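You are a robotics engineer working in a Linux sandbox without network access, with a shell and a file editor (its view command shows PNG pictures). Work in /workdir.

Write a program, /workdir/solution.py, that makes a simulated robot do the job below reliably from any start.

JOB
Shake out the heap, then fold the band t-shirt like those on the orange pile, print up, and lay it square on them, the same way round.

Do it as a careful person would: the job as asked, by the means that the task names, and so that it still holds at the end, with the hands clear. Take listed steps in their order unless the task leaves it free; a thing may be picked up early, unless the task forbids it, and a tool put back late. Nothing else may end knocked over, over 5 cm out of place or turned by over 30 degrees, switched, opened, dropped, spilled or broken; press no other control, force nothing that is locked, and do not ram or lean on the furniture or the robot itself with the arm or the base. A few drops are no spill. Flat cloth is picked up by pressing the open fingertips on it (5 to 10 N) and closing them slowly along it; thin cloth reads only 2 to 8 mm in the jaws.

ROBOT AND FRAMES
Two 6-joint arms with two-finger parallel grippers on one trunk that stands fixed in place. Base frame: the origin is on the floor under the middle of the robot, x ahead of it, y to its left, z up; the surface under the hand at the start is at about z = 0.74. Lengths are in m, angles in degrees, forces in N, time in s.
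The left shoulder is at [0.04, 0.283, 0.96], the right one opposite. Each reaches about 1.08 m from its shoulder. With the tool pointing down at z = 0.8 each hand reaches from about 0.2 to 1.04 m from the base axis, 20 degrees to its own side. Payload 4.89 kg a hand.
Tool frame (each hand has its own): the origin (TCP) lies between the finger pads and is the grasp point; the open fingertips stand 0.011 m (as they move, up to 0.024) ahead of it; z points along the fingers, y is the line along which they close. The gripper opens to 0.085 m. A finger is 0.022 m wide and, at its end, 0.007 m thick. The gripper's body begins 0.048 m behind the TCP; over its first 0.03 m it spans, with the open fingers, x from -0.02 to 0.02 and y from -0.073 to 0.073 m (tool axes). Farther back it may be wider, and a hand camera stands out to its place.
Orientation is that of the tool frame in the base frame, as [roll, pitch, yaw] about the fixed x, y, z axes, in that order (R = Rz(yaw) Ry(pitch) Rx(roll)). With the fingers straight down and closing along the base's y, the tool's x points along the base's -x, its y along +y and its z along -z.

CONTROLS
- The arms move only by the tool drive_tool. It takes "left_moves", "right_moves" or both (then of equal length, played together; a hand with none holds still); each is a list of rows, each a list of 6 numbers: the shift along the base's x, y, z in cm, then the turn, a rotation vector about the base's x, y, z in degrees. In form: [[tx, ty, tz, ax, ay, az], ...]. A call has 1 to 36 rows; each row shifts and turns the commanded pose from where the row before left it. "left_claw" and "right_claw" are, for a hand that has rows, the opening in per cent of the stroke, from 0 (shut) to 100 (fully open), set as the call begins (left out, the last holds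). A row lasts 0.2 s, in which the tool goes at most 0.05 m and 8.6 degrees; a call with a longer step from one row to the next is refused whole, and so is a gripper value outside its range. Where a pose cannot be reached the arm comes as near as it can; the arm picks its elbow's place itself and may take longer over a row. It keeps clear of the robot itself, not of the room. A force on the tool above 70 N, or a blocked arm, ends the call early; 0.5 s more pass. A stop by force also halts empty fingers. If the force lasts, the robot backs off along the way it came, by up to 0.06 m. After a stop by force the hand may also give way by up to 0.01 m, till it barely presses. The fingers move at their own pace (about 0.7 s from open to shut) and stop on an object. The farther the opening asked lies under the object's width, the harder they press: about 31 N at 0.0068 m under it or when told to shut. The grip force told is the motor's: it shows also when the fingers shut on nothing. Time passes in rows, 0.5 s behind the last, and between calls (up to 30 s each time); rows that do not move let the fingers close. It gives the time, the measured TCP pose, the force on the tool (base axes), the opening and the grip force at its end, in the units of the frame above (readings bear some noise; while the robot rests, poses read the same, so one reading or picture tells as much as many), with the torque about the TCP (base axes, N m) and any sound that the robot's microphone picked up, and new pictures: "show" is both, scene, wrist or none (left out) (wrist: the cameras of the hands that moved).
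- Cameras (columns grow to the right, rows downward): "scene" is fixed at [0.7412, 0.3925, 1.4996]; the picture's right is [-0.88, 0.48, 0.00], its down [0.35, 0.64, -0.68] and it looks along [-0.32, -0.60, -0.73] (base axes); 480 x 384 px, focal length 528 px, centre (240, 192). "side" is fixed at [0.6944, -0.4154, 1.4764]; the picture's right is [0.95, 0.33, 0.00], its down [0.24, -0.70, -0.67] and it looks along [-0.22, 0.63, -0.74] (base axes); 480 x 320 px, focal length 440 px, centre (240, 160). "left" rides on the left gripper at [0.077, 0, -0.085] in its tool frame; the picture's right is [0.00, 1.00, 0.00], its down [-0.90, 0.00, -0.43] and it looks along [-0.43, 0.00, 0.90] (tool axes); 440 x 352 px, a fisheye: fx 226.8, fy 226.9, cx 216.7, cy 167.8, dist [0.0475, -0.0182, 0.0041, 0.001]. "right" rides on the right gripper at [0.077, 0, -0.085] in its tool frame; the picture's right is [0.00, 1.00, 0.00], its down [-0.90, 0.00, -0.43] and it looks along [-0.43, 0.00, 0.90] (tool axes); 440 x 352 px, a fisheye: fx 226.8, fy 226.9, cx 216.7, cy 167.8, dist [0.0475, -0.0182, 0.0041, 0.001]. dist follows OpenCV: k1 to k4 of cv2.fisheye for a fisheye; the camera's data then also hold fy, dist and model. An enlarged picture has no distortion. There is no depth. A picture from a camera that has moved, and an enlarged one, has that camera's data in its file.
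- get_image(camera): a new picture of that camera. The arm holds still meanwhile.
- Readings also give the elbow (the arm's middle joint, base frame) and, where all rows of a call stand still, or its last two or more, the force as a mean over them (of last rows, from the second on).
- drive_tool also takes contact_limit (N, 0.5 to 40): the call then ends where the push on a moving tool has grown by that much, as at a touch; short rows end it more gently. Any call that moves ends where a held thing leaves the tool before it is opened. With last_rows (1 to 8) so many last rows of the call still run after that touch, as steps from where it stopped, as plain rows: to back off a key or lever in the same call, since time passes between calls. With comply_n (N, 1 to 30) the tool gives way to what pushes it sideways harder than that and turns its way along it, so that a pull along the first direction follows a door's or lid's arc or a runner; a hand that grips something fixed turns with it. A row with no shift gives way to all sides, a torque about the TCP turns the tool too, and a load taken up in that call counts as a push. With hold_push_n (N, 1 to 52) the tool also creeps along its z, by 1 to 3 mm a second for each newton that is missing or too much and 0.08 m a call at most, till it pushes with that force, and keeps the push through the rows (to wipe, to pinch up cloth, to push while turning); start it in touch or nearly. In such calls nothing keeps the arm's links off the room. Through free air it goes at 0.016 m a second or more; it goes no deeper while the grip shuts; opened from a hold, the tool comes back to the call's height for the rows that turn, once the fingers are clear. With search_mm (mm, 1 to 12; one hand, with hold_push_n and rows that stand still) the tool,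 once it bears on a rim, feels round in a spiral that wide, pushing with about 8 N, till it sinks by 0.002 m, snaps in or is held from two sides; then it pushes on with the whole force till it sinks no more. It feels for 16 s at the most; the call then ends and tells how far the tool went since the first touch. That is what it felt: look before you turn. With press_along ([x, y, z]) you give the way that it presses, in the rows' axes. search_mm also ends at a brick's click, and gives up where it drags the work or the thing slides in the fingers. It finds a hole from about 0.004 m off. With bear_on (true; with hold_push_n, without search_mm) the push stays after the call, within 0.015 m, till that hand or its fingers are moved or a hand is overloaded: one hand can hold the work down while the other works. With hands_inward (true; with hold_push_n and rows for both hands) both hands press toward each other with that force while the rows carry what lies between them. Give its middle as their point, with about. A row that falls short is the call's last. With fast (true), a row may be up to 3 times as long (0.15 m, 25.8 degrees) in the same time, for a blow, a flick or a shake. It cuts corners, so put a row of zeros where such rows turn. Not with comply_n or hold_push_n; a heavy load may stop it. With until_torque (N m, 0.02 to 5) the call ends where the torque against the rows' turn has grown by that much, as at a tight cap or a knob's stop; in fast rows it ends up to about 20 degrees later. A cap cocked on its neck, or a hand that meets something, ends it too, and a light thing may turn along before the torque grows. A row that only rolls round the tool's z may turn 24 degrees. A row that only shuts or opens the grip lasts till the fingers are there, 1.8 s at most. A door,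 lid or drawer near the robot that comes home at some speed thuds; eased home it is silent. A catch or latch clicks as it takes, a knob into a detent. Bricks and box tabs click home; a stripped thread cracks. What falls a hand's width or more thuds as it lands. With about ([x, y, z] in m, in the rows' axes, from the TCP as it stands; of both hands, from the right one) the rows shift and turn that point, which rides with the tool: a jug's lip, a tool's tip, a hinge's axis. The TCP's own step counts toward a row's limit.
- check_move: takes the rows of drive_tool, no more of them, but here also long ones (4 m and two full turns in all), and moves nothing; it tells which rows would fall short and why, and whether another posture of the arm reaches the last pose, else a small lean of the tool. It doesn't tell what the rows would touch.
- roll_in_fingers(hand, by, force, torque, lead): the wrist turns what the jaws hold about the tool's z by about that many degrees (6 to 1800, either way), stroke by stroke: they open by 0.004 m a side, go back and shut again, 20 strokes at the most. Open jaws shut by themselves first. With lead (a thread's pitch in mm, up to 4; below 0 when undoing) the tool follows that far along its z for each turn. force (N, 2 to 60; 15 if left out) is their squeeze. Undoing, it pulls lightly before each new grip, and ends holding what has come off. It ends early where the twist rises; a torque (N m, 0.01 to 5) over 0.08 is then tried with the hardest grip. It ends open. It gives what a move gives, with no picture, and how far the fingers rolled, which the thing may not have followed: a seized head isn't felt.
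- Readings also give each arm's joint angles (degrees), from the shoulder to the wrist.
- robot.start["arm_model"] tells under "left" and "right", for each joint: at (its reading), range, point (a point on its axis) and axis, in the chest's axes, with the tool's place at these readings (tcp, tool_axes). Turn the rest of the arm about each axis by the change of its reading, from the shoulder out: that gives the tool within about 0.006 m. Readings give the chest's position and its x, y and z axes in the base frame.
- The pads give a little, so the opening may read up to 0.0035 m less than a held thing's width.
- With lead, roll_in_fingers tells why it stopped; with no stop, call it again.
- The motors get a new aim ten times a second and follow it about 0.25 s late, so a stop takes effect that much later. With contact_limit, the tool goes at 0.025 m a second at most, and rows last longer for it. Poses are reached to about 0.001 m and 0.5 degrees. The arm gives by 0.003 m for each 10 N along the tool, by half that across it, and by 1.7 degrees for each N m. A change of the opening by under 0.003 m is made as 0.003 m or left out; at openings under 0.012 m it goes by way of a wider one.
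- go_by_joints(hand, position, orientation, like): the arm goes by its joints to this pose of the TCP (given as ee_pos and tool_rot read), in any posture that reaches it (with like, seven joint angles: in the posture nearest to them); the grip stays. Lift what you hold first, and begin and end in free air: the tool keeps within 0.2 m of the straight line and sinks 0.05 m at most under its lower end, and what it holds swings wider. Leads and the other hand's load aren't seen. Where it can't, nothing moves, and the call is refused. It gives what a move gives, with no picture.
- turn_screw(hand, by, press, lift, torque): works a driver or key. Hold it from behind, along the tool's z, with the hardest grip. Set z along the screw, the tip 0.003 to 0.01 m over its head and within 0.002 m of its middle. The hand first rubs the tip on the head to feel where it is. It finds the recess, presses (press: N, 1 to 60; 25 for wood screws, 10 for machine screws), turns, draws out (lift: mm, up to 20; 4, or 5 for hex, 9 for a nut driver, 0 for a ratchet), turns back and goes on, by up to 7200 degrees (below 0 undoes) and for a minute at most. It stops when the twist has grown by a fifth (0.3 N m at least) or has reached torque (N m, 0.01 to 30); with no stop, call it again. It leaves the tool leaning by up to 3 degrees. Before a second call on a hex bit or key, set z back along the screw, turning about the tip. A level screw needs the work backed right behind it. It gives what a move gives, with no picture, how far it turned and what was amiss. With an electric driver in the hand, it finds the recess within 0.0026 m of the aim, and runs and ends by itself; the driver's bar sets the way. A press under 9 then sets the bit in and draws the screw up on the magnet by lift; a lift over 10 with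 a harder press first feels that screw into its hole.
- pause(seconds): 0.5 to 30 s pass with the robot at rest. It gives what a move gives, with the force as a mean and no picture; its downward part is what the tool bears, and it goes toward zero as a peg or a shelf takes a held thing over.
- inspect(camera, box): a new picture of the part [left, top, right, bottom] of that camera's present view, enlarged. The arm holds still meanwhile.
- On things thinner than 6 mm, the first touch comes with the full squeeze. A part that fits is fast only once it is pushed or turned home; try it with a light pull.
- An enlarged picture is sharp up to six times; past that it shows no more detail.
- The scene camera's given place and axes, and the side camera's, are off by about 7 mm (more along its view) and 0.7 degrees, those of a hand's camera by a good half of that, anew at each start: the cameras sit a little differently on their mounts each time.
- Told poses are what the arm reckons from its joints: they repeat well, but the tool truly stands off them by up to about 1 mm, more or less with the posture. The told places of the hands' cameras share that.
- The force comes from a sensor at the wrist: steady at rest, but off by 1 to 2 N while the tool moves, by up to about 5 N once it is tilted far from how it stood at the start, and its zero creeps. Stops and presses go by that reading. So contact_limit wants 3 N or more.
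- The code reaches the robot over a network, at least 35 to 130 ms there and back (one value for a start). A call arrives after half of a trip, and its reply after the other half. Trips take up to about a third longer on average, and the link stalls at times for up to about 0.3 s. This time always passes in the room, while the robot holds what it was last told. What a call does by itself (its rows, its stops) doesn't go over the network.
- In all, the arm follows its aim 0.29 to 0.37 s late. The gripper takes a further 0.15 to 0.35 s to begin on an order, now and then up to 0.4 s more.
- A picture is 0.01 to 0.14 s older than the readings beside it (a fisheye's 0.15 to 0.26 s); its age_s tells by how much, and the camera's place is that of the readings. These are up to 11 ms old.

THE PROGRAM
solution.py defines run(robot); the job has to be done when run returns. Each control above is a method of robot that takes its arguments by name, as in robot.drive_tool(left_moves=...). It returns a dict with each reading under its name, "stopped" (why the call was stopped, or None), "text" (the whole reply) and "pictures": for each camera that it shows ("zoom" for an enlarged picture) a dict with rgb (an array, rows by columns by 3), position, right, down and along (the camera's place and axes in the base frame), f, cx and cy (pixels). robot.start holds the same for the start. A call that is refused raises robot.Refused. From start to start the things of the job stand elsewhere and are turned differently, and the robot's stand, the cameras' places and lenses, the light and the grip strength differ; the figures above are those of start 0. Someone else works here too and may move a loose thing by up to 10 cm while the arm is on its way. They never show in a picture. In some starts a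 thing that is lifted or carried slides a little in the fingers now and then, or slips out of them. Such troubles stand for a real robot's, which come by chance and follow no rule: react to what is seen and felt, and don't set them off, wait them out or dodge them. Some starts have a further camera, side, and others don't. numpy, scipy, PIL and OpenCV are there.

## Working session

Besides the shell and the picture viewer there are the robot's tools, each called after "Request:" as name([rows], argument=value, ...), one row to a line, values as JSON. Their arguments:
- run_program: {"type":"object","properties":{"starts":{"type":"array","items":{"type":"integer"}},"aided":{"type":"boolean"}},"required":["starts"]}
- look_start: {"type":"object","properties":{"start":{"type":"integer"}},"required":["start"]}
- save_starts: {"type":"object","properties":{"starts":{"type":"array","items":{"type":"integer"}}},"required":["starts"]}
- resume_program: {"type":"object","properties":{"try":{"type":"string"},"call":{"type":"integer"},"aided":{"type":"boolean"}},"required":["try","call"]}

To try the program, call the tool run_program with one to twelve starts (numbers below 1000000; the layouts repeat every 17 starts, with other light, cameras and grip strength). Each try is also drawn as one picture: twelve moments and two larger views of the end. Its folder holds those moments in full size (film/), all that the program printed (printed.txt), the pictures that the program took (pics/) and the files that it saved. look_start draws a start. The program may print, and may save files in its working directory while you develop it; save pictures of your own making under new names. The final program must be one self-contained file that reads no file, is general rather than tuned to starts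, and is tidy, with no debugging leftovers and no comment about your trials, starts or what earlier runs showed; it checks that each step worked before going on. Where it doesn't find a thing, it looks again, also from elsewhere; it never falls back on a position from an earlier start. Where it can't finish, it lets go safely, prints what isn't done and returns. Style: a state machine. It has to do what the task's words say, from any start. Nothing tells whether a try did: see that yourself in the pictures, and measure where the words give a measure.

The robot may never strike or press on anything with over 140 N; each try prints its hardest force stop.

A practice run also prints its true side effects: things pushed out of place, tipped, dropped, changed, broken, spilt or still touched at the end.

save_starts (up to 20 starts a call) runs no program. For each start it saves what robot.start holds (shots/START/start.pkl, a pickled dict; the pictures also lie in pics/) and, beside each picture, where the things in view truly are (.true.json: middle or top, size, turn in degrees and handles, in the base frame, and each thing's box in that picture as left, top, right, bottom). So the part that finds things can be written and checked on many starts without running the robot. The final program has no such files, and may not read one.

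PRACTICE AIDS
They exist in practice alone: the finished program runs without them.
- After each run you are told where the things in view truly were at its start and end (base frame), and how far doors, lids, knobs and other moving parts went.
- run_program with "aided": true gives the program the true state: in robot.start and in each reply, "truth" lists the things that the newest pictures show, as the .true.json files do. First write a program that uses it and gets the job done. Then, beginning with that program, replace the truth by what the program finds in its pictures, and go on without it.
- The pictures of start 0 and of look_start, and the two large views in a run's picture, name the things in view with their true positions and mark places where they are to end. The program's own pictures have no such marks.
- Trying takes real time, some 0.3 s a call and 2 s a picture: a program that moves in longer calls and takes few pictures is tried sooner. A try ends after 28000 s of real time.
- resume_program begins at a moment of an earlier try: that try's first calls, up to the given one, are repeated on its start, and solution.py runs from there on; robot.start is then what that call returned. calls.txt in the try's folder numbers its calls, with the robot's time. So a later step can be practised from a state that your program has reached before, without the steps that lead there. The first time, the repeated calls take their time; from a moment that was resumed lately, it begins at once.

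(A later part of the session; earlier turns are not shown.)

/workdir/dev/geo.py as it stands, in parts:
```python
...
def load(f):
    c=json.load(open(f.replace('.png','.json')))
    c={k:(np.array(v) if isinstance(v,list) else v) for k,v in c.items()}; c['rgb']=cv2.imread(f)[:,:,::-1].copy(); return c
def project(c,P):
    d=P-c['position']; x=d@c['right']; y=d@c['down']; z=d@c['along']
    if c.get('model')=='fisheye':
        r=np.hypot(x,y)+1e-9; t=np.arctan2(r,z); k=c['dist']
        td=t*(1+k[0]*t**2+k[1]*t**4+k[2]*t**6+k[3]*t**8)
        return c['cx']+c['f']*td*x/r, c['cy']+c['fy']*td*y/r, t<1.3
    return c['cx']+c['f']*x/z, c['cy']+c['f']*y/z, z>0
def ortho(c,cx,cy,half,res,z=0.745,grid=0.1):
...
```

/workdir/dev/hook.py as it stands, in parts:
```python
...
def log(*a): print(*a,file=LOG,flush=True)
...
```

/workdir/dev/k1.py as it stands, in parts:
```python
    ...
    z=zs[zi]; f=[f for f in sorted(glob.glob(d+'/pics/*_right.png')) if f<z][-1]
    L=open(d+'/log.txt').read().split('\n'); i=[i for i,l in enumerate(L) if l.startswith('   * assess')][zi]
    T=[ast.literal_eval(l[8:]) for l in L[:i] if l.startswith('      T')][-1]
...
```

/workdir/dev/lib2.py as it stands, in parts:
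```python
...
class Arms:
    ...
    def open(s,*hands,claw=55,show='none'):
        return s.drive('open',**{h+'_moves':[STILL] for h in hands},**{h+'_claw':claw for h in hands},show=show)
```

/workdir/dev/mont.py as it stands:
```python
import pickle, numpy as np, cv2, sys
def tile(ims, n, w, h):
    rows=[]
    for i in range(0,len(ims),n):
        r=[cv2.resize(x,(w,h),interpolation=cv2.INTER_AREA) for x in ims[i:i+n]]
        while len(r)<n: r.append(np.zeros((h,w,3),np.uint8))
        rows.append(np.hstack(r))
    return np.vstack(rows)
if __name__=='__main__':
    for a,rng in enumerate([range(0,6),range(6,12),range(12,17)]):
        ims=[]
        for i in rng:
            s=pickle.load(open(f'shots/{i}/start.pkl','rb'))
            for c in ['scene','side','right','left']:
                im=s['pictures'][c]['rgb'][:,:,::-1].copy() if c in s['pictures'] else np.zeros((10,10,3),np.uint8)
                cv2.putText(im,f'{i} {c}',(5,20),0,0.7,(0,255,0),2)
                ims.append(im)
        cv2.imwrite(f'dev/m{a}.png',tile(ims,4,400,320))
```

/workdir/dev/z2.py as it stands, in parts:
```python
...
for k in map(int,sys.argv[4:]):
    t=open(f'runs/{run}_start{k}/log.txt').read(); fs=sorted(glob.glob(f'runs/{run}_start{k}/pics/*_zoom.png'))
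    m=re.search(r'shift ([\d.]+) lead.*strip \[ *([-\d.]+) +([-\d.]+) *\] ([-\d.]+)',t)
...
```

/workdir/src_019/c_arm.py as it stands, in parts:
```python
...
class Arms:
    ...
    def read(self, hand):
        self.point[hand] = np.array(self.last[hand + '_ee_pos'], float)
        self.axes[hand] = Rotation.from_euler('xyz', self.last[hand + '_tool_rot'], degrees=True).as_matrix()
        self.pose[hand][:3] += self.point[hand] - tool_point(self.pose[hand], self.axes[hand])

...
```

View /tmp/a.png

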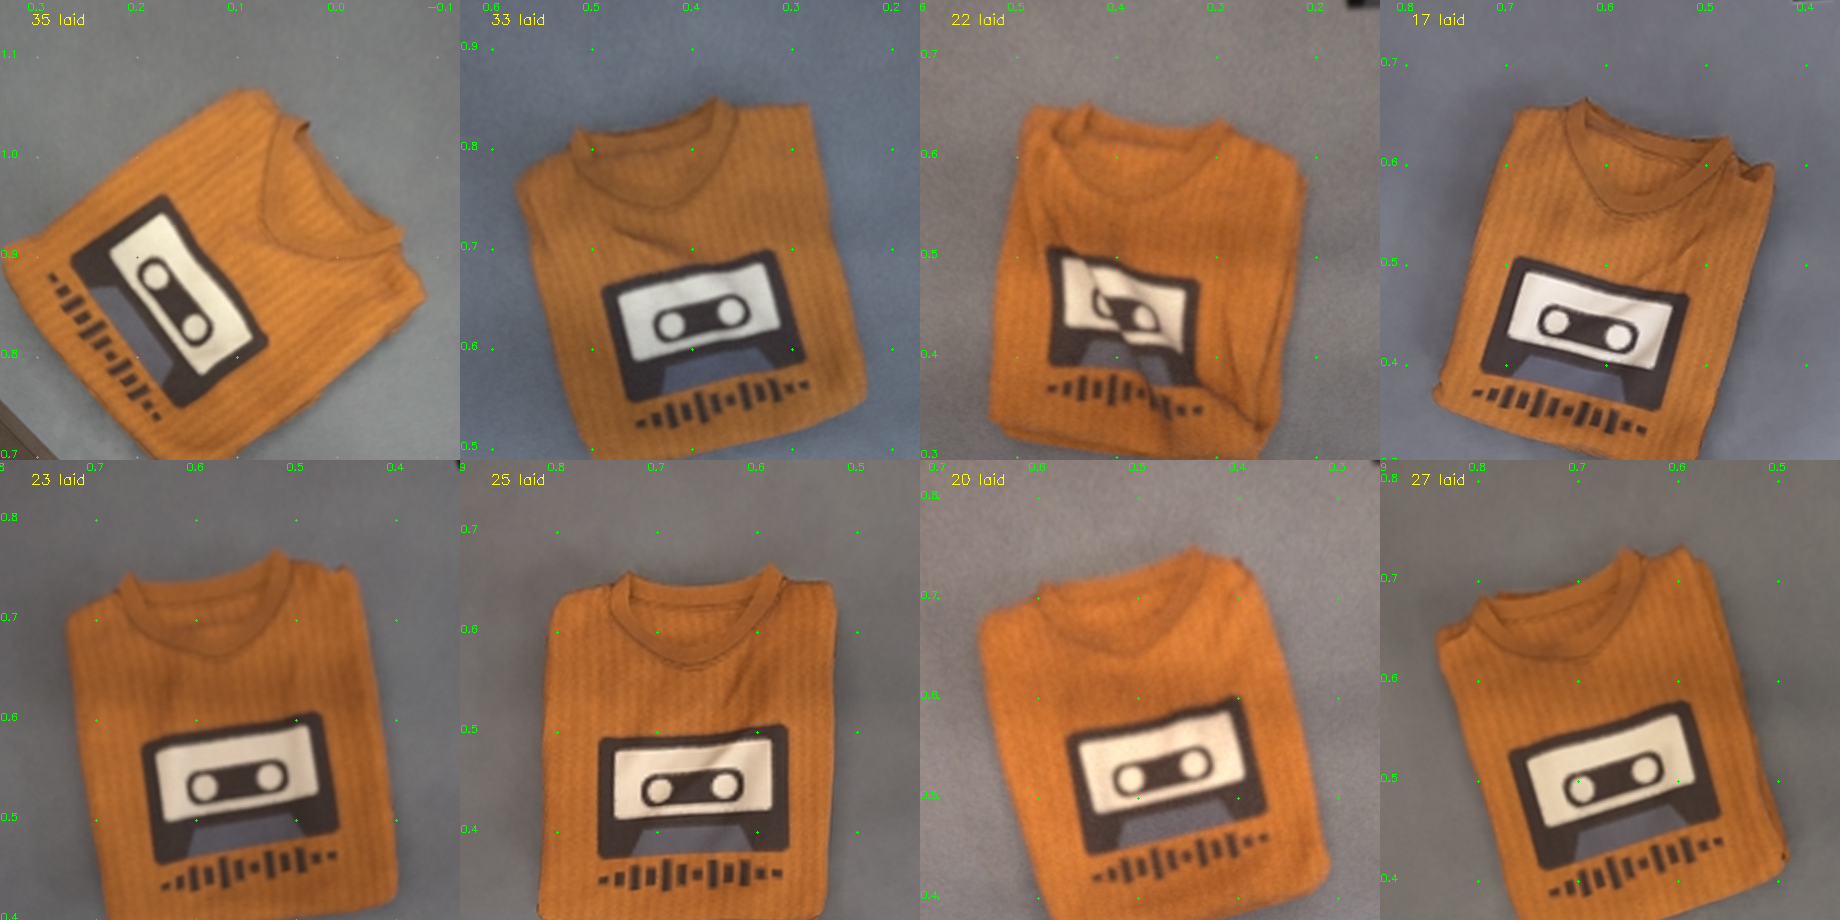

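```bash
cd /workdir; sed -n '/\* fetch/,$p' runs/019_start22/log.txt | cut -c1-330 | sed 's/real [0-9]*//' | head -90
```

```text
   * fetch shift [ 0. -0.] hold 0 0.08 place [0.679 0.271] -88.1 pack -94.7 strain 0.0 reach 0.992
[51] fetch_pile/move_pile/swing_pile n7 clk 121.5 (+3.1)  | l [0.3847, 0.7591, 1.0246] F[-0.1, -0.9, 0.4] op 0.0853 ff 0.1 | r [0.3326, 0.0074, 0.9048] F[0.4, -0.3, -1.0] op 0.0853 ff 0.1 
[52] fetch_pile/move_pile/swing_pile n9 clk 124.8 (+3.3)  | r [0.4503, 0.1901, 0.7562] F[-0.1, -0.3, 0.3] op 0.0853 ff 0.1 
[53] fetch_pile/move_pile/swing_pile n9 clk 128.2 (+3.4)  | l [0.5082, 0.5429, 0.7556] F[0.7, -0.5, 0.4] op 0.0853 ff 0.2 
[54] fetch_pile/move_pile/swing_pile n2 clk 129.2 (+1.0)  | l [0.5049, 0.5217, 0.7555] F[-0.2, 0.4, -0.2] op 0.0853 ff 0.0 | r [0.4544, 0.2121, 0.7563] F[0.1, -0.1, -0.5] op 0.0853 ff 0.0 
[55] fetch_pile/move_pile/swing_pile/squeeze_and_carry n23 clk 134.5 (+5.3)  | l [0.8386, 0.2677, 0.7559] F[0.8, -0.1, 0.8] op 0.0853 ff 0.1 | r [0.5189, 0.2742, 0.756] F[-1.5, 0.4, -0.9] op 0.0853 ff 0.2 
[56] fetch_pile/move_pile/swing_pile n13 clk 138.6 (+4.1)  | l [0.7964, 0.6846, 1.0244] F[1.0, -0.6, 0.0] op 0.0853 ff 0.1 
[57] fetch_pile/move_pile/swing_pile n12 clk 141.7 (+3.1)  | r [0.3786, 0.0874, 0.9057] F[0.2, -0.2, -1.4] op 0.0853 ff 0.0 
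[58] carry/look_at_pile n7 clk 144.6 (+2.9)  | r [0.4497, -0.6219, 1.1435] F[-0.1, -0.5, -0.6] op 0.0853 ff 0.0 
[59] carry/look_at_pile n9 clk 147.0 (+2.4)  | l [0.6631, 0.0597, 1.223] F[0.0, 0.3, 0.2] op 0.0853 ff 0.0 
      T {'centre': [0.693, -0.135, 0.753], 'corners': [[0.537, -0.302, 0.754], [0.8, -0.319, 0.755], [0.837, 0.003, 0.767], [0.554, 0.025, 0.756]], 'top_z': 0.785, 'own_corners': [[0.71, -0.271, 0.751], [0.651, -0.271, 0.751], [0.739, -0.172, 0.745], [0.648, -0.158, 0.753]], 'lies_open': 0.28, 'neck': [0.665, -0.311, 0.742]}
   * pile [0.679 0.271] -88.1 (array([0.671, 0.274]), -83.5, np.float64(0.354), np.float64(0.275))
   * pack -93.9 0.337 0.29 0.924 [ 0.152 -0.013]
   * carry
[60] carry/dbg inspect
      T {'centre': [0.693, -0.135, 0.753], 'corners': [[0.537, -0.302, 0.754], [0.8, -0.319, 0.755], [0.837, 0.003, 0.767], [0.554, 0.025, 0.756]], 'top_z': 0.785, 'own_corners': [[0.71, -0.271, 0.751], [0.651, -0.271, 0.751], [0.739, -0.172, 0.745], [0.648, -0.158, 0.753]], 'lies_open': 0.28, 'neck': [0.665, -0.311, 0.742]}
[61] carry/pinch_end n7 clk 150.0 (+3.0)  | l [0.8043, -0.0047, 0.9649] F[0.4, -0.4, 0.4] op 0.0473 ff 0.0 | r [0.4403, -0.1048, 0.9062] F[-0.5, -0.3, -0.2] op 0.0473 ff 0.0 
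[62] carry/pinch_end/pinch n2 clk 151.9 (+1.9)  | l [0.8043, -0.0053, 0.8346] F[0.2, -0.4, 0.3] op 0.0473 ff 0.1 | r [0.5727, 0.0015, 0.837] F[0.2, -0.1, -0.7] op 0.0473 ff 0.1 
      T {'centre': [0.693, -0.135, 0.753], 'corners': [[0.537, -0.302, 0.754], [0.8, -0.319, 0.755], [0.837, 0.003, 0.767], [0.554, 0.025, 0.756]], 'top_z': 0.785, 'own_corners': [[0.71, -0.271, 0.751], [0.651, -0.271, 0.751], [0.739, -0.172, 0.745], [0.648, -0.158, 0.753]], 'lies_open': 0.28, 'neck': [0.665, -0.311, 0.742]}
      P {'name': 'folded band t-shirt', 'centre': [0.675, 0.279, 0.769], 'size': [0.286, 0.372, 0.02], 'yaw': -173.0, 'tilt': 0, 'foot_top_z': [0.76, 0.779]}
      P {'name': 'folded band t-shirt', 'centre': [0.684, 0.265, 0.749], 'size': [0.286, 0.372, 0.02], 'yaw': -174.0, 'tilt': 0, 'foot_top_z': [0.736, 0.762]}
   * changed 0.003
   * changed 0.0
[63] carry/pinch_end/pinch n4 clk 153.4 (+1.5)  | l [0.8048, -0.0051, 0.7705] F[-2.0, -3.5, 13.4] op 0.0485 ff 3.7 | r [0.5737, 0.0005, 0.7709] F[-0.3, -0.8, 7.8] op 0.0475 ff 1.5 
[64] carry/pinch_end/pinch/claws n1 clk 159.1 (+5.7)  | l [0.8055, -0.0039, 0.7755] F[-0.6, 0.1, 20.7] op 0.0073 ff 28.0 | r [0.5742, 0.0002, 0.7732] F[3.0, -1.5, 11.4] op 0.0073 ff 15.7 
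   * crease -1.1 turn 4.9
[65] carry check_move every row is in reach
[66] carry n19 clk 164.4 (+5.3)  | l [0.7652, 0.4324, 0.8255] F[-1.1, -1.8, 0.7] op 0.0055 ff 21.7 | r [0.5347, 0.4113, 0.8283] F[1.3, -1.2, -1.4] op 0.0067 ff 14.1 
[67] carry/withdraw/release/claws n1 clk 165.7 (+1.3)  | l [0.7652, 0.4327, 0.8258] F[0.4, -0.6, 0.6] op 0.0255 ff 0.1 | r [0.5348, 0.4114, 0.8282] F[0.1, -0.4, -1.1] op 0.026 ff 0.1 
[68] carry/withdraw n3 clk 166.9 (+1.2)  | l [0.7591, 0.4824, 0.851] F[0.9, -0.8, 0.2] op 0.0255 ff 0.0 | r [0.5288, 0.461, 0.8533] F[0.1, -0.7, -1.6] op 0.026 ff 0.0 
[69] carry/withdraw n3 clk 169.1 (+2.2)  | l [0.7591, 0.4835, 0.95] F[0.8, -0.9, 0.7] op 0.0255 ff 0.1 | r [0.4358, 0.2851, 0.8952] F[0.1, -0.3, -0.7] op 0.026 ff 0.0 
[70] check/look_at_pile n9 clk 171.7 (+2.6)  | r [0.4501, -0.6227, 1.1429] F[0.1, -0.2, -0.8] op 0.026 ff 0.0 
[71] check/look_at_pile n6 clk 173.5 (+1.8)  | l [0.6526, 0.2706, 1.2233] F[-0.1, -0.8, 0.4] op 0.0853 ff 0.0 
      T {'centre': [0.653, 0.297, 0.79], 'corners': [[0.524, 0.445, 0.8], [0.503, 0.132, 0.781], [0.78, 0.133, 0.794], [0.789, 0.447, 0.806]], 'top_z': 0.817, 'own_corners': [[0.67, 0.156, 0.795], [0.609, 0.146, 0.789], [0.698, 0.245, 0.784], [0.611, 0.271, 0.792]], 'lies_open': 0.27, 'neck': [0.636, 0.123, 0.781]}
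   * laid over [0.013 0.048] label [-0.011 -0.035] -6.5
[72] check/see_result/dbg inspect
      T {'centre': [0.653, 0.297, 0.79], 'corners': [[0.524, 0.445, 0.8], [0.503, 0.132, 0.781], [0.78, 0.133, 0.794], [0.789, 0.447, 0.806]], 'top_z': 0.817, 'own_corners': [[0.67, 0.156, 0.795], [0.609, 0.146, 0.789], [0.698, 0.245, 0.784], [0.611, 0.271, 0.792]], 'lies_open': 0.27, 'neck': [0.636, 0.123, 0.781]}
   * sides 0.126 0.176
   * skew -0.037 0.277
   * sides 0.126 0.176
   * sides 0.126 0.176
[73] square_up/pinch n4 clk 175.1 (+1.6)  | l [0.7635, 0.2125, 0.8753] F[0.2, -0.4, 1.0] op 0.0473 ff 0.1 
      T {'centre': [0.653, 0.297, 0.79], 'corners': [[0.524, 0.445, 0.8], [0.503, 0.132, 0.781], [0.78, 0.133, 0.794], [0.789, 0.447, 0.806]], 'top_z': 0.817, 'own_corners': [[0.67, 0.156, 0.795], [0.609, 0.146, 0.789], [0.698, 0.245, 0.784], [0.611, 0.271, 0.792]], 'lies_open': 0.27, 'neck': [0.636, 0.123, 0.781]}
      P {'name': 'folded band t-shirt', 'centre': [0.675, 0.279, 0.769], 'size': [0.286, 0.372, 0.02], 'yaw': -173.0, 'tilt': 0, 'foot_top_z': [0.76, 0.779]}
      P {'name': 'folded band t-shirt', 'centre': [0.684, 0.265, 0.749], 'size': [0.286, 0.372, 0.02], 'yaw': -174.0, 'tilt': 0, 'foot_top_z': [0.736, 0.762]}
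   * changed 0.014
[74] square_up/pinch n4 clk 176.5 (+1.4)  | l [0.7654, 0.2147, 0.8094] F[0.0, -0.8, 8.2] op 0.0475 ff 1.6 
[75] square_up/pinch/claws n1 clk 182.2 (+5.7)  | l [0.7655, 0.2141, 0.8114] F[-3.4, -2.3, 13.0] op 0.0073 ff 12.7 
[76] square_up n4 clk 184.4 (+2.2)  | l [0.7861, 0.2175, 0.8262] F[-0.6, -0.5, 0.2] op 0.0047 ff 35.4 
[77] square_up/withdraw/release/claws n1 clk 185.6 (+1.2)  | l [0.7867, 0.2169, 0.8262] F[-0.1, -0.9, 0.3] op 0.0255 ff 0.2 
[78] square_up/withdraw n3 clk 186.9 (+1.3)  | l [0.8364, 0.2226, 0.8513] F[0.3, -0.5, 0.5] op 0.0255 ff 0.1 
[79] square_up/withdraw n1 clk 187.9 (+1.0)  | l [0.8359, 0.2229, 0.9522] F[-0.1, -0.5, 0.7] op 0.0255 ff 0.1 
[80] check/look_at_pile n6 clk 190.5 (+2.6)  | l [0.654, 0.2725, 1.2236] F[-0.4, -0.5, 1.0] op 0.0853 ff 0.1 
      T {'centre': [0.663, 0.295, 0.791], 'corners': [[0.534, 0.44, 0.8], [0.524, 0.132, 0.788], [0.812, 0.141, 0.787], [0.792, 0.447, 0.803]], 'top_z': 0.826, 'own_corners': [[0.691, 0.154, 0.793], [0.611, 0.146, 0.789], [0.702, 0.243, 0.784], [0.63, 0.266, 0.789]], 'lies_open': 0.28, 'neck': [0.666, 0.123, 0.781]}
   * laid over [0.009 0.034] label [-0.006 -0.014] -6.5
[81] check/see_result/dbg inspect
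      T {'centre': [0.663, 0.295, 0.791], 'corners': [[0.534, 0.44, 0.8], [0.524, 0.132, 0.788], [0.812, 0.141, 0.787], [0.792, 0.447, 0.803]], 'top_z': 0.826, 'own_corners': [[0.691, 0.154, 0.793], [0.611, 0.146, 0.789], [0.702, 0.243, 0.784], [0.63, 0.266, 0.789]], 'lies_open': 0.28, 'neck': [0.666, 0.123, 0.781]}
   * sides 0.129 0.167
   * skew -0.029 0.277
   * sides 0.129 0.167
   * sides 0.129 0.167
[82] square_up/pinch n4 clk 192.9 (+2.4)  | l [0.7724, 0.2155, 0.8761] F[0.2, -0.5, 0.9] op 0.0473 ff 0.1 
      T {'centre': [0.663, 0.295, 0.791], 'corners': [[0.534, 0.44, 0.8], [0.524, 0.132, 0.788], [0.812, 0.141, 0.787], [0.792, 0.447, 0.803]], 'top_z': 0.826, 'own_corners': [[0.691, 0.154, 0.793], [0.611, 0.146, 0.789], [0.702, 0.243, 0.784], [0.63, 0.266, 0.789]], 'lies_open': 0.28, 'neck': [0.666, 0.123, 0.781]}
      P {'name': 'folded band t-shirt', 'centre': [0.675, 0.279, 0.769], 'size': [0.286, 0.372, 0.02], 'yaw': -173.0, 'tilt': 0, 'foot_top_z': [0.76, 0.779]}
      P {'name': 'folded band t-shirt', 'centre': [0.684, 0.265, 0.749], 'size': [0.286, 0.372, 0.02], 'yaw': -174.0, 'tilt': 0, 'foot_top_z': [0.736, 0.762]}
   * changed 0.05
[83] square_up/pinch n4 clk 194.4 (+1.5)  | l [0.7733, 0.2141, 0.8091] F[-1.3, -0.6, 8.8] op 0.048 ff 1.6 
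[84] square_up/pinch/claws n1 clk 200.0 (+5.6)  | l [0.7731, 0.2136, 0.8113] F[-3.5, -1.2, 13.2] op 0.006 ff 12.0 
[85] square_up n3 clk 202.2 (+2.2)  | l [0.786, 0.2165, 0.826] F[-0.3, -0.3, 1.0] op 0.0045 ff 36.0 
[86] square_up/withdraw/release/claws n1 clk 203.6 (+1.4)  | l [0.786, 0.2165, 0.8259] F[-0.2, -0.4, 0.6] op 0.0253 ff 0.1 
[87] square_up/withdraw n3 clk 204.8 (+1.2)  | l [0.8367, 0.2222, 0.8511] F[0.4, -1.0, 0.0] op 0.0253 ff 0.1 
[88] square_up/withdraw n1 clk 205.7 (+0.9)  | l [0.836, 0.2222, 0.9496] F[0.1, -0.9, -0.2] op 0.0253 ff 0.0 
[89] check/look_at_pile n6 clk 208.5 (+2.8)  | l [0.6542, 0.2721, 1.2231] F[0.5, -1.1, 0.2] op 0.0848 ff 0.1 
      T {'centre': [0.673, 0.294, 0.792], 'corners': [[0.522, 0.414, 0.799], [0.534, 0.139, 0.778], [0.828, 0.141, 0.79], [0.793, 0.448, 0.801]], 'top_z': 0.835, 'own_corners': [[0.698, 0.151, 0.791], [0.61, 0.146, 0.789], [0.701, 0.242, 0.784], [0.65, 0.251, 0.789]], 'lies_open': 0.28, 'neck': [0.704, 0.123, 0.781]}
   * laid over [-0.     0.018] label [-0.002  0.013] -8.0
[90] check/see_result/dbg inspect
      T {'centre': [0.673, 0.294, 0.792], 'corners': [[0.522, 0.414, 0.799], [0.534, 0.139, 0.778], [0.828, 0.141, 0.79], [0.793, 0.448, 0.801]], 'top_z': 0.835, 'own_corners': [[0.698, 0.151, 0.791], [0.61, 0.146, 0.789], [0.701, 0.242, 0.784], [0.65, 0.251, 0.789]], 'lies_open': 0.28, 'neck': [0.704, 0.123, 0.781]}
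   * sides 0.133 0.151
   * skew -0.012 0.277
   * sides 0.133 0.151
[91] finish/return_pile/look_at_pile n3 clk 209.8 (+1.3)  | l [0.6541, 0.272, 1.2234] F[0.5, -0.7, 0.3] op 0.0848 ff 0.1 
      T {'centre': [0.673, 0.294, 0.792], 'corners': [[0.522, 0.414, 0.799], [0.534, 0.139, 0.778], [0.828, 0.141, 0.79], [0.793, 0.448, 0.801]], 'top_z': 0.835, 'own_corners': [[0.698, 0.151, 0.791], [0.61, 0.146, 0.789], [0.701, 0.242, 0.784], [0.65, 0.251, 0.789]], 'lies_open': 0.28, 'neck': [0.704, 0.123, 0.781]}
   * pile [0.671 0.274] -83.5 (array([0.666, 0.281]), -84.0, np.float64(0.336), np.float64(0.296))
[92] finish/return_pile/swing_pile n8 clk 213.0 (+3.2)  | l [0.7897, 0.7028, 1.0259] F[0.2, -1.1, 0.1] op 0.0848 ff 0.1 | r [0.368, 0.0834, 0.9062] F[0.5, 0.2, -1.1] op 0.0853 ff 0.0 
[93] finish/return_pile/swing_pile n10 clk 216.7 (+3.7)  | r [0.4885, 0.2623, 0.7569] F[0.6, 0.3, -0.6] op 0.0853 ff 0.0 
[94] finish/return_pile/swing_pile n12 clk 219.8 (+3.1)  | l [0.8436, 0.2996, 0.7569] F[0.2, -0.7, 0.7] op 0.0848 ff 0.0 
[95] finish/return_pile/swing_pile n2 clk 220.9 (+1.1)  | l [0.822, 0.2983, 0.7574] F[2.5, -0.6, 1.1] op 0.0853 ff 1.4 | r [0.5095, 0.2647, 0.7571] F[-0.1, -0.4, -0.3] op 0.0853 ff 0.1 
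[96] finish/return_pile/swing_pile/squeeze_and_carry n22 clk 225.9 (+5.0)  | l [0.4938, 0.5189, 0.7577] F[8.4, 17.6, -0.7] op 0.0853 ff 1.5 | r [0.4605, 0.2129, 0.755] F[-6.3, -18.4, 2.3] op 0.0853 ff 0.2 
[97] finish/return_pile/swing_pile n10 clk 229.5 (+3.6)  | l [0.3814, 0.7562, 1.0219] F[-0.3, -0.8, 0.2] op 0.0848 ff 0.1 
[98] finish/return_pile/swing_pile n10 clk 232.2 (+2.7)  | r [0.3344, 0.0115, 0.9064] F[0.8, 0.1, -1.5] op 0.0853 ff 0.1 
```

```bash
cd /workdir; for k in 1 18 35 16 33 50 22 17 23 25 20 27; do echo $k $(head -1 runs/019_start$k/log.txt); done; cat dev/f2.py; for r in 016 017 018 019; do for d in runs/${r}_start*; do grep -A1 -B3 "\* carry$" $d/log.txt | grep "\* pile" | head -1 | sed "s/np.float64//g; s/array//; s#^#$d#"; done; done; grep -h "squeeze_and_carry" runs/01[89]_start*/log.txt | cut -c1-260 | sed 's/op [0-9.]* ff [0-9.]*//g; s/real [0-9]*//' | awk '{$1="";print}' | cut -c1-220
```

```text
1 layout 1 {'MOST_ROUNDS': 2}
18 layout 1 {'MOST_ROUNDS': 2}
35 layout 1 {'MOST_ROUNDS': 2}
16 layout 16 {'MOST_ROUNDS': 2}
33 layout 9 {'MOST_ROUNDS': 2}
50 layout 0 {'MOST_ROUNDS': 2}
22 layout 3 {'MOST_ROUNDS': 2, 'DRIFT': -3}
17 layout 13 {'MOST_ROUNDS': 2}
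23 layout 11 {'MOST_ROUNDS': 2}
25 layout 13 {'MOST_ROUNDS': 2}
20 layout 16 {'MOST_ROUNDS': 2}
27 layout 13 {'MOST_ROUNDS': 2}
import sys,ast,numpy as np,math,re
# f2.py run starts : estimates against truth at the carry, and the shirt in the top slab's frame at the first check
run=sys.argv[1]
for k in sys.argv[2:]:
    T=P=Q=None; est=pk=None; at=None; done=False
    for l in open(f'runs/{run}_start{k}/log.txt'):
        if l.startswith('      T '): T=ast.literal_eval(l[8:])
        if l.startswith('      P '):
            p=ast.literal_eval(l[8:])
            if p['centre'][2]>0.76: P=p
            else: Q=p
        if l.startswith('   * pile'):
            m=re.search(r'array\(\[ *([-\d.]+) *, *([-\d.]+) *\]\), ([-\d.]+)',l)
            if m: est=list(map(float,m.groups()))
        if l.startswith('   * pack'): pk=l.split()[2:5]
        if l.startswith('   * carry'): at=(T,P,Q,est,pk)
        if l.startswith('   * laid') and at: done=True; lab=l.strip()[7:]; break
    if not done: print(k,'-'); continue
    T0,_,_,est,pk=at
    a=math.radians(P['yaw']+90); A=np.array([[math.cos(a),math.sin(a)],[-math.sin(a),math.cos(a)]]); loc=lambda p:(np.array(p)[...,:2]-P['centre'][:2])@A.T*1000
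    f=lambda p:'(%4d,%4d)'%tuple(p)
    def show(T):
        C=loc(T['corners']); c=C.mean(0); o=[C[np.argmax((C-c)@d)] for d in ((-1,1),(-1,-1),(1,1),(1,-1))]
        ang=math.degrees(math.atan2(*(o[2]+o[3]-o[0]-o[1])[::-1]))
        return f"crease L{f(o[0])} R{f(o[1])} open L{f(o[2])} R{f(o[3])} neck{f(loc(T['neck']))} hem{f(loc(T['own_corners'][0]))}{f(loc(T['own_corners'][1]))} turn {ang:.0f} top {T['top_z']}"
    print(f"{k:>3} pile est{f(loc(est[:2]))} {(est[2]-P['yaw']-90+180)%360-180:.1f} lower{f(loc(Q['centre']))} {Q['yaw']-P['yaw']:.0f} pack {float(pk[0])-P['yaw']-90:.1f} {pk[1:]} | {lab}\n      before {show(T0)}\n      after  {show(T)}")
runs/017_start10   * pile [0.637 0.305] -85.9 (([0.639, 0.292]), -90.0, (0.354), (0.276))
runs/017_start11   * pile [0.652 0.311] -80.5 (([0.662, 0.29 ]), -83.7, (0.354), (0.279))
runs/017_start12   * pile [0.588 0.35 ] -75.9 (([0.595, 0.342]), -80.0, (0.36), (0.281))
runs/017_start13   * pile [0.593 0.306] -87.6 (([0.598, 0.302]), -90.0, (0.36), (0.276))
runs/017_start14   * pile [0.637 0.237] -86.2 (([0.648, 0.23 ]), -90.0, (0.354), (0.276))
runs/017_start15   * pile [0.623 0.219] -90.7 (([0.621, 0.269]), -84.9, (0.356), (0.279))
runs/017_start3   * pile [0.66  0.304] -78.0 (([0.673, 0.309]), -81.4, (0.36), (0.286))
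runs/017_start7   * pile [0.611 0.297] -87.5 (([0.606, 0.294]), -87.5, (0.357), (0.279))
runs/017_start9   * pile [0.583 0.24 ] -81.6 (([0.583, 0.233]), -82.4, (0.356), (0.279))
runs/018_start0   * pile [0.588 0.206] -88.2 (([0.588, 0.192]), -92.0, (0.35), (0.272))
runs/018_start10   * pile [0.656 0.282] -86.8 (([0.661, 0.268]), -91.8, (0.355), (0.276))
runs/018_start11   * pile [0.664 0.308] -80.8 (([0.674, 0.286]), -84.7, (0.355), (0.278))
runs/018_start12   * pile [0.603 0.348] -76.6 (([0.609, 0.343]), -80.5, (0.36), (0.279))
runs/018_start13   * pile [0.593 0.306] -88.2 (([0.602, 0.301]), -92.0, (0.36), (0.277))
runs/018_start15   * pile [0.661 0.231] -94.5 (([0.669, 0.22 ]), -99.0, (0.357), (0.279))
runs/018_start2   * pile [0.687 0.267] -90.1 (([0.68 , 0.259]), -87.7, (0.351), (0.275))
runs/018_start3   * pile [0.641 0.327] -75.2 (([0.656, 0.329]), -79.7, (0.364), (0.284))
runs/018_start4   * pile [0.593 0.207] -87.2 (([0.6  , 0.212]), -89.2, (0.351), (0.271))
runs/018_start5   * pile [0.658 0.258] -89.3 (([0.653, 0.263]), -86.4, (0.357), (0.279))
runs/018_start6   * pile [0.671 0.304] -81.2 (([0.682, 0.29 ]), -85.6, (0.356), (0.278))
runs/019_start17   * pile [0.594 0.23 ] -83.5 (([0.604, 0.245]), -84.8, (0.356), (0.277))
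runs/019_start20   * pile [0.633 0.326] -77.0 (([0.645, 0.312]), -81.0, (0.358), (0.281))
runs/019_start22   * pile [0.679 0.271] -88.1 (([0.671, 0.274]), -83.5, (0.354), (0.275))
runs/019_start23   * pile [0.632 0.333] -77.5 (([0.638, 0.316]), -81.9, (0.361), (0.28))
runs/019_start25   * pile [0.663 0.283] -86.1 (([0.666, 0.267]), -90.0, (0.36), (0.279))
runs/019_start27   * pile [0.666 0.272] -88.1 (([0.672, 0.263]), -93.5, (0.363), (0.282))
runs/019_start33   * pile [0.593 0.4  ] -60.9 (([0.603, 0.379]), -64.0, (0.348), (0.271))
runs/019_start35   * pile [0.626 0.021] -98.3 (([ 0.63, -0.01]), -90.0, (0.354), (0.273))
 fetch_pile/move_pile/swing_pile/squeeze_and_carry n24 clk 140.8 (+5.6) | l [0.7428, 0.2015, 0.7572] F[11.4, 4.2, -0.8] | r [0.4318, 0.2076, 0.7559] F[-12.2, -3.9, -1.7]
 finish/return_pile/swing_pile/squeeze_and_carry n24 clk 191.7 (+5.5) | l [0.4888, 0.6677, 0.7567] F[-0.6, 0.2, -0.4] | r [0.4101, 0.3422, 0.7581] F[-0.3, -2.5, -0.3]
 fetch_pile/move_pile/swing_pile/squeeze_and_carry n28 clk 156.8 (+6.4) | l [0.8139, 0.2762, 0.7579] F[15.5, 5.6, 0.1] | r [0.5009, 0.2882, 0.7553] F[-18.1, -7.1, 3.1]
 finish/return_pile/swing_pile/squeeze_and_carry n30 clk 214.3 (+6.7) | l [0.4759, 0.5658, 0.7571] F[-1.5, 9.2, -1.5] | r [0.5948, 0.2761, 0.756] F[1.0, -9.2, -0.9]
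 fetch_pile/move_pile/swing_pile/squeeze_and_carry n21 clk 146.7 (+4.9) | l [0.8191, 0.3223, 0.7584] F[15.3, 7.7, -1.3] | r [0.5082, 0.2931, 0.755] F[-15.0, -6.1, 0.0]
 finish/return_pile/swing_pile/squeeze_and_carry n22 clk 198.0 (+5.1) | l [0.5684, 0.6045, 0.7559] F[2.8, 6.1, -1.0] | r [0.5252, 0.2964, 0.757] F[-2.0, -6.8, -0.7]
 fetch_pile/move_pile/swing_pile/squeeze_and_carry n23 clk 131.3 (+5.4) | l [0.7578, 0.3775, 0.7588] F[12.4, 6.6, -0.5] | r [0.4492, 0.3202, 0.7558] F[-13.3, -6.7, 0.0]
 finish/return_pile/swing_pile/squeeze_and_carry n23 clk 183.7 (+5.5) | l [0.4436, 0.6557, 0.7565] F[-0.2, 1.6, -0.4] | r [0.4597, 0.3471, 0.7579] F[0.7, -3.2, 0.6]
 fetch_pile/move_pile/swing_pile/squeeze_and_carry n25 clk 149.0 (+5.7) | l [0.7503, 0.3007, 0.7581] F[14.9, 4.1, -1.8] | r [0.4372, 0.3122, 0.7555] F[-15.3, -4.5, -0.5]
 finish/return_pile/swing_pile/squeeze_and_carry n26 clk 203.8 (+5.8) | l [0.4531, 0.6521, 0.7566] F[1.4, -0.2, 0.1] | r [0.4854, 0.3411, 0.7573] F[0.1, -0.7, 0.5]
 fetch_pile/move_pile/swing_pile/squeeze_and_carry n30 clk 137.4 (+6.8) | l [0.8158, 0.2023, 0.7582] F[12.3, 1.9, -0.9] | r [0.5065, 0.2564, 0.7557] F[-13.4, -2.6, -0.8]
 finish/return_pile/swing_pile/squeeze_and_carry n31 clk 194.5 (+6.9) | l [0.4575, 0.5754, 0.7569] F[-0.8, 0.2, -0.1] | r [0.5892, 0.2842, 0.7586] F[0.6, -4.1, 1.5]
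 fetch_pile/move_pile/swing_pile/squeeze_and_carry n26 clk 197.1 (+5.8) | l [0.8463, 0.2548, 0.7566] F[0.1, -0.1, 0.8] | r [0.5303, 0.2807, 0.7575] F[-2.6, -0.9, 2.8]
 finish/return_pile/swing_pile/squeeze_and_carry n25 clk 259.6 (+5.7) | l [0.459, 0.6106, 0.7576] F[0.1, 0.1, 0.6] | r [0.4868, 0.2979, 0.7588] F[0.7, -3.2, 0.9]
 fetch_pile/move_pile/swing_pile/squeeze_and_carry n25 clk 132.8 (+5.8) | l [0.7933, 0.3552, 0.7595] F[18.3, 10.3, -1.3] | r [0.4859, 0.2994, 0.7564] F[-17.7, -10.2, 1.7]
 finish/return_pile/swing_pile/squeeze_and_carry n26 clk 186.6 (+5.9) | l [0.5202, 0.5531, 0.7574] F[0.3, 18.1, -2.1] | r [0.6169, 0.2603, 0.7562] F[-0.8, -17.3, 0.3]
 fetch_pile/move_pile/swing_pile/squeeze_and_carry n27 clk 148.2 (+6.1) | l [0.747, 0.2025, 0.7589] F[14.9, 4.5, -1.0] | r [0.4394, 0.2108, 0.7561] F[-15.2, -4.7, -0.2]
 finish/return_pile/swing_pile/squeeze_and_carry n27 clk 205.0 (+6.1) | l [0.4155, 0.6522, 0.7578] F[0.0, -0.3, -0.4] | r [0.4986, 0.3222, 0.7586] F[-0.9, -2.0, 2.3]
 fetch_pile/move_pile/swing_pile/squeeze_and_carry n24 clk 123.4 (+5.6) | l [0.8146, 0.2497, 0.7565] F[0.2, 0.6, 0.1] | r [0.5008, 0.2656, 0.7574] F[-1.5, -0.6, 0.0]
 recover/return_pile/swing_pile/squeeze_and_carry n23 clk 205.7 (+5.4) | l [0.496, 0.5202, 0.7591] F[8.2, 18.9, -1.5] | r [0.4669, 0.2149, 0.7563] F[-8.8, -19.6, 1.2]
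 fetch_pile/move_pile/swing_pile/squeeze_and_carry n26 clk 153.6 (+5.9) | l [0.8284, 0.3164, 0.7598] F[19.2, 9.3, 0.3] | r [0.5163, 0.2938, 0.7564] F[-18.6, -10.5, 3.8]
 finish/return_pile/swing_pile/squeeze_and_carry n26 clk 212.3 (+6.0) | l [0.5622, 0.546, 0.7567] F[1.5, 14.4, -0.5] | r [0.6357, 0.2437, 0.7554] F[-1.1, -15.3, -2.0]
 fetch_pile/move_pile/swing_pile/squeeze_and_carry n23 clk 142.7 (+5.4) | l [0.747, 0.2423, 0.7582] F[13.5, 5.3, -1.0] | r [0.4399, 0.2202, 0.7551] F[-14.0, -5.0, -2.2]
 finish/return_pile/swing_pile/squeeze_and_carry n22 clk 198.3 (+5.1) | l [0.4933, 0.6691, 0.7563] F[-0.1, -0.5, -0.3] | r [0.4202, 0.3533, 0.7598] F[-0.1, -1.3, 0.3]
 fetch_pile/move_pile/swing_pile/squeeze_and_carry n26 clk 137.8 (+5.9) | l [0.7887, 0.3489, 0.7579] F[17.2, 9.8, -0.7] | r [0.4803, 0.3038, 0.7546] F[-17.2, -12.4, 4.9]
 finish/return_pile/swing_pile/squeeze_and_carry n26 clk 200.2 (+5.9) | l [0.5084, 0.564, 0.758] F[0.3, 14.1, -1.6] | r [0.6073, 0.2713, 0.7567] F[-0.2, -14.4, 0.6]
 fetch_pile/move_pile/swing_pile/squeeze_and_carry n23 clk 134.5 (+5.3) | l [0.8386, 0.2677, 0.7559] F[0.8, -0.1, 0.8] | r [0.5189, 0.2742, 0.756] F[-1.5, 0.4, -0.9]
 finish/return_pile/swing_pile/squeeze_and_carry n22 clk 225.9 (+5.0) | l [0.4938, 0.5189, 0.7577] F[8.4, 17.6, -0.7] | r [0.4605, 0.2129, 0.755] F[-6.3, -18.4, 2.3]
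 fetch_pile/move_pile/swing_pile/squeeze_and_carry n25 clk 146.2 (+5.7) | l [0.7865, 0.3527, 0.7592] F[18.5, 10.5, -0.6] | r [0.4772, 0.3107, 0.7562] F[-17.6, -10.0, 1.4]
 finish/return_pile/swing_pile/squeeze_and_carry n25 clk 201.9 (+5.7) | l [0.5538, 0.5547, 0.7569] F[1.0, 19.0, -1.8] | r [0.6197, 0.2525, 0.7552] F[-2.4, -18.8, -0.9]
 fetch_pile/move_pile/swing_pile/squeeze_and_carry n24 clk 146.6 (+5.7) | l [0.8211, 0.2818, 0.7573] F[3.6, 2.4, 0.4] | r [0.5069, 0.2829, 0.756] F[-3.9, -1.9, -1.0]
 finish/return_pile/swing_pile/squeeze_and_carry n24 clk 203.3 (+5.7) | l [0.4834, 0.6504, 0.7573] F[-0.7, 0.4, 0.1] | r [0.4807, 0.3333, 0.7586] F[1.2, -3.9, 1.4]
 fetch_pile/move_pile/swing_pile/squeeze_and_carry n28 clk 152.7 (+6.4) | l [0.8214, 0.2624, 0.7569] F[18.2, 5.5, -1.0] | r [0.5079, 0.2806, 0.7544] F[-17.7, -4.3, 0.2]
 finish/return_pile/swing_pile/squeeze_and_carry n29 clk 210.7 (+6.5) | l [0.5359, 0.5344, 0.7578] F[0.2, 14.5, -1.4] | r [0.6511, 0.2454, 0.7559] F[-0.4, -15.2, -1.9]
 fetch_pile/move_pile/swing_pile/squeeze_and_carry n22 clk 133.4 (+5.1) | l [0.7143, 0.4994, 0.7584] F[15.1, 15.3, 0.0] | r [0.4339, 0.3706, 0.756] F[-14.8, -16.9, 2.3]
 finish/return_pile/swing_pile/squeeze_and_carry n23 clk 204.0 (+5.3) | l [0.5862, 0.5172, 0.7574] F[0.2, 17.7, -0.7] | r [0.6759, 0.2237, 0.7553] F[-0.7, -17.0, 0.8]
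 fetch_pile/move_pile/swing_pile/squeeze_and_carry n18 clk 150.4 (+4.4) | l [0.7906, -0.0033, 0.7581] F[1.7, 0.2, 0.2] | r [0.4651, 0.0449, 0.7555] F[0.2, 0.2, 0.0]
 finish/return_pile/swing_pile/squeeze_and_carry n17 clk 208.9 (+4.2) | l [0.9133, 0.1627, 0.7581] F[-0.1, -0.3, 0.9] | r [0.6798, -0.0659, 0.7577] F[-1.9, -0.2, 0.7]
```

```bash
cd /workdir; cat dev/z2.py; cat > dev/z3.py <<'E'
import sys,cv2,numpy as np,glob,re
from geo import *
from mont import tile
# z3.py out ncols run nth half res starts... : the nth 'assess' zoom picture
out=sys.argv[1]; n=int(sys.argv[2]); run=sys.argv[3]; nths=list(map(int,sys.argv[4].split(','))); half,res=map(float,sys.argv[5:7]); ims=[]
for nth in nths:
  for k in map(int,sys.argv[7:]):
    L=open(f'runs/{run}_start{k}/log.txt').read().split('\n'); fs=sorted(glob.glob(f'runs/{run}_start{k}/pics/*_zoom.png')); j=-1; F=[]
    for i,l in enumerate(L):
        if 'inspect' in l and l.startswith('['):
            j+=1
            if '* assess' in L[i-1]: F.append(fs[j])
    if nth>=len(F): continue
    c=load(F[nth]); z=0.75; p=c['position']+c['along']*(z-c['position'][2])/c['along'][2]
    im=ortho(c,p[0],p[1],0.6,0.004,z,0); o=np.uint8((im[...,2]>1.8*im[...,0].astype(float)+10)&(im[...,1]>1.2*im[...,0].astype(float)))
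    cs=cv2.findContours(o,0,1)[0]
    if cs:
        x,y,w,h=cv2.boundingRect(max(cs,key=cv2.contourArea)); p[0]+=0.6-(y+h/2)*0.004; p[1]+=0.6-(x+w/2)*0.004
    im=ortho(c,p[0],p[1],half,res,z)
    cv2.putText(im,f'{k} assess{nth}',(30,24),0,0.5,(0,255,255),1); ims.append(im)
cv2.imwrite(out,tile(ims,n,ims[0].shape[1],ims[0].shape[0]))
E
python dev/z3.py /tmp/a.png 4 019 0 0.43 0.0018 1 18 35 33 50 17 20 22
```

```text
import sys,cv2,numpy as np,glob,re
from geo import *
from mont import tile
# z2.py out ncols run idx half res starts : strip zoom (idx) and pack zoom (idx+1), with the planned strip axis drawn
out=sys.argv[1]; n=int(sys.argv[2]); run=sys.argv[3]; ims=[]
for k in map(int,sys.argv[4:]):
    t=open(f'runs/{run}_start{k}/log.txt').read(); fs=sorted(glob.glob(f'runs/{run}_start{k}/pics/*_zoom.png'))
    m=re.search(r'shift ([\d.]+) lead.*strip \[ *([-\d.]+) +([-\d.]+) *\] ([-\d.]+)',t)
    if not m: continue
    sh,x,y,a=map(float,m.groups()); d=np.array([np.cos(np.radians(a)),np.sin(np.radians(a))]); l=np.array([-d[1],d[0]]); o=np.array([x,y]); res=0.0016
    j=t[:m.start()].count('dbg inspect')-1; row=[]
    for f,s0,s1,sft,z in ((fs[j],0.03,-0.72,0,0.75),(fs[j+1],-0.3,-0.73,sh,0.757)):
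        c=load(f); S,A=np.meshgrid(np.arange(s0,s1,-res),np.arange(-0.18,0.18,res)); P=o+(S+sft)[...,None]*d+A[...,None]*l
        u,v,ok=project(c,np.dstack([P,np.full(S.shape,z)])); im=cv2.remap(c['rgb'],u.astype('f'),v.astype('f'),cv2.INTER_CUBIC)[...,::-1].copy()
        for b in (-0.135,0,0.135):
            for s in np.arange(0,-0.7,-0.3445/4): cv2.circle(im,(int((s0-s)/res),int((b+0.18)/res)),1,(0,255,0),-1)
        row.append(im)
    im=np.hstack(row); cv2.putText(im,f'{k}',(3,14),0,0.5,(0,255,255),1); ims.append(im)
cv2.imwrite(out,tile(ims,n,ims[0].shape[1],ims[0].shape[0]))
```

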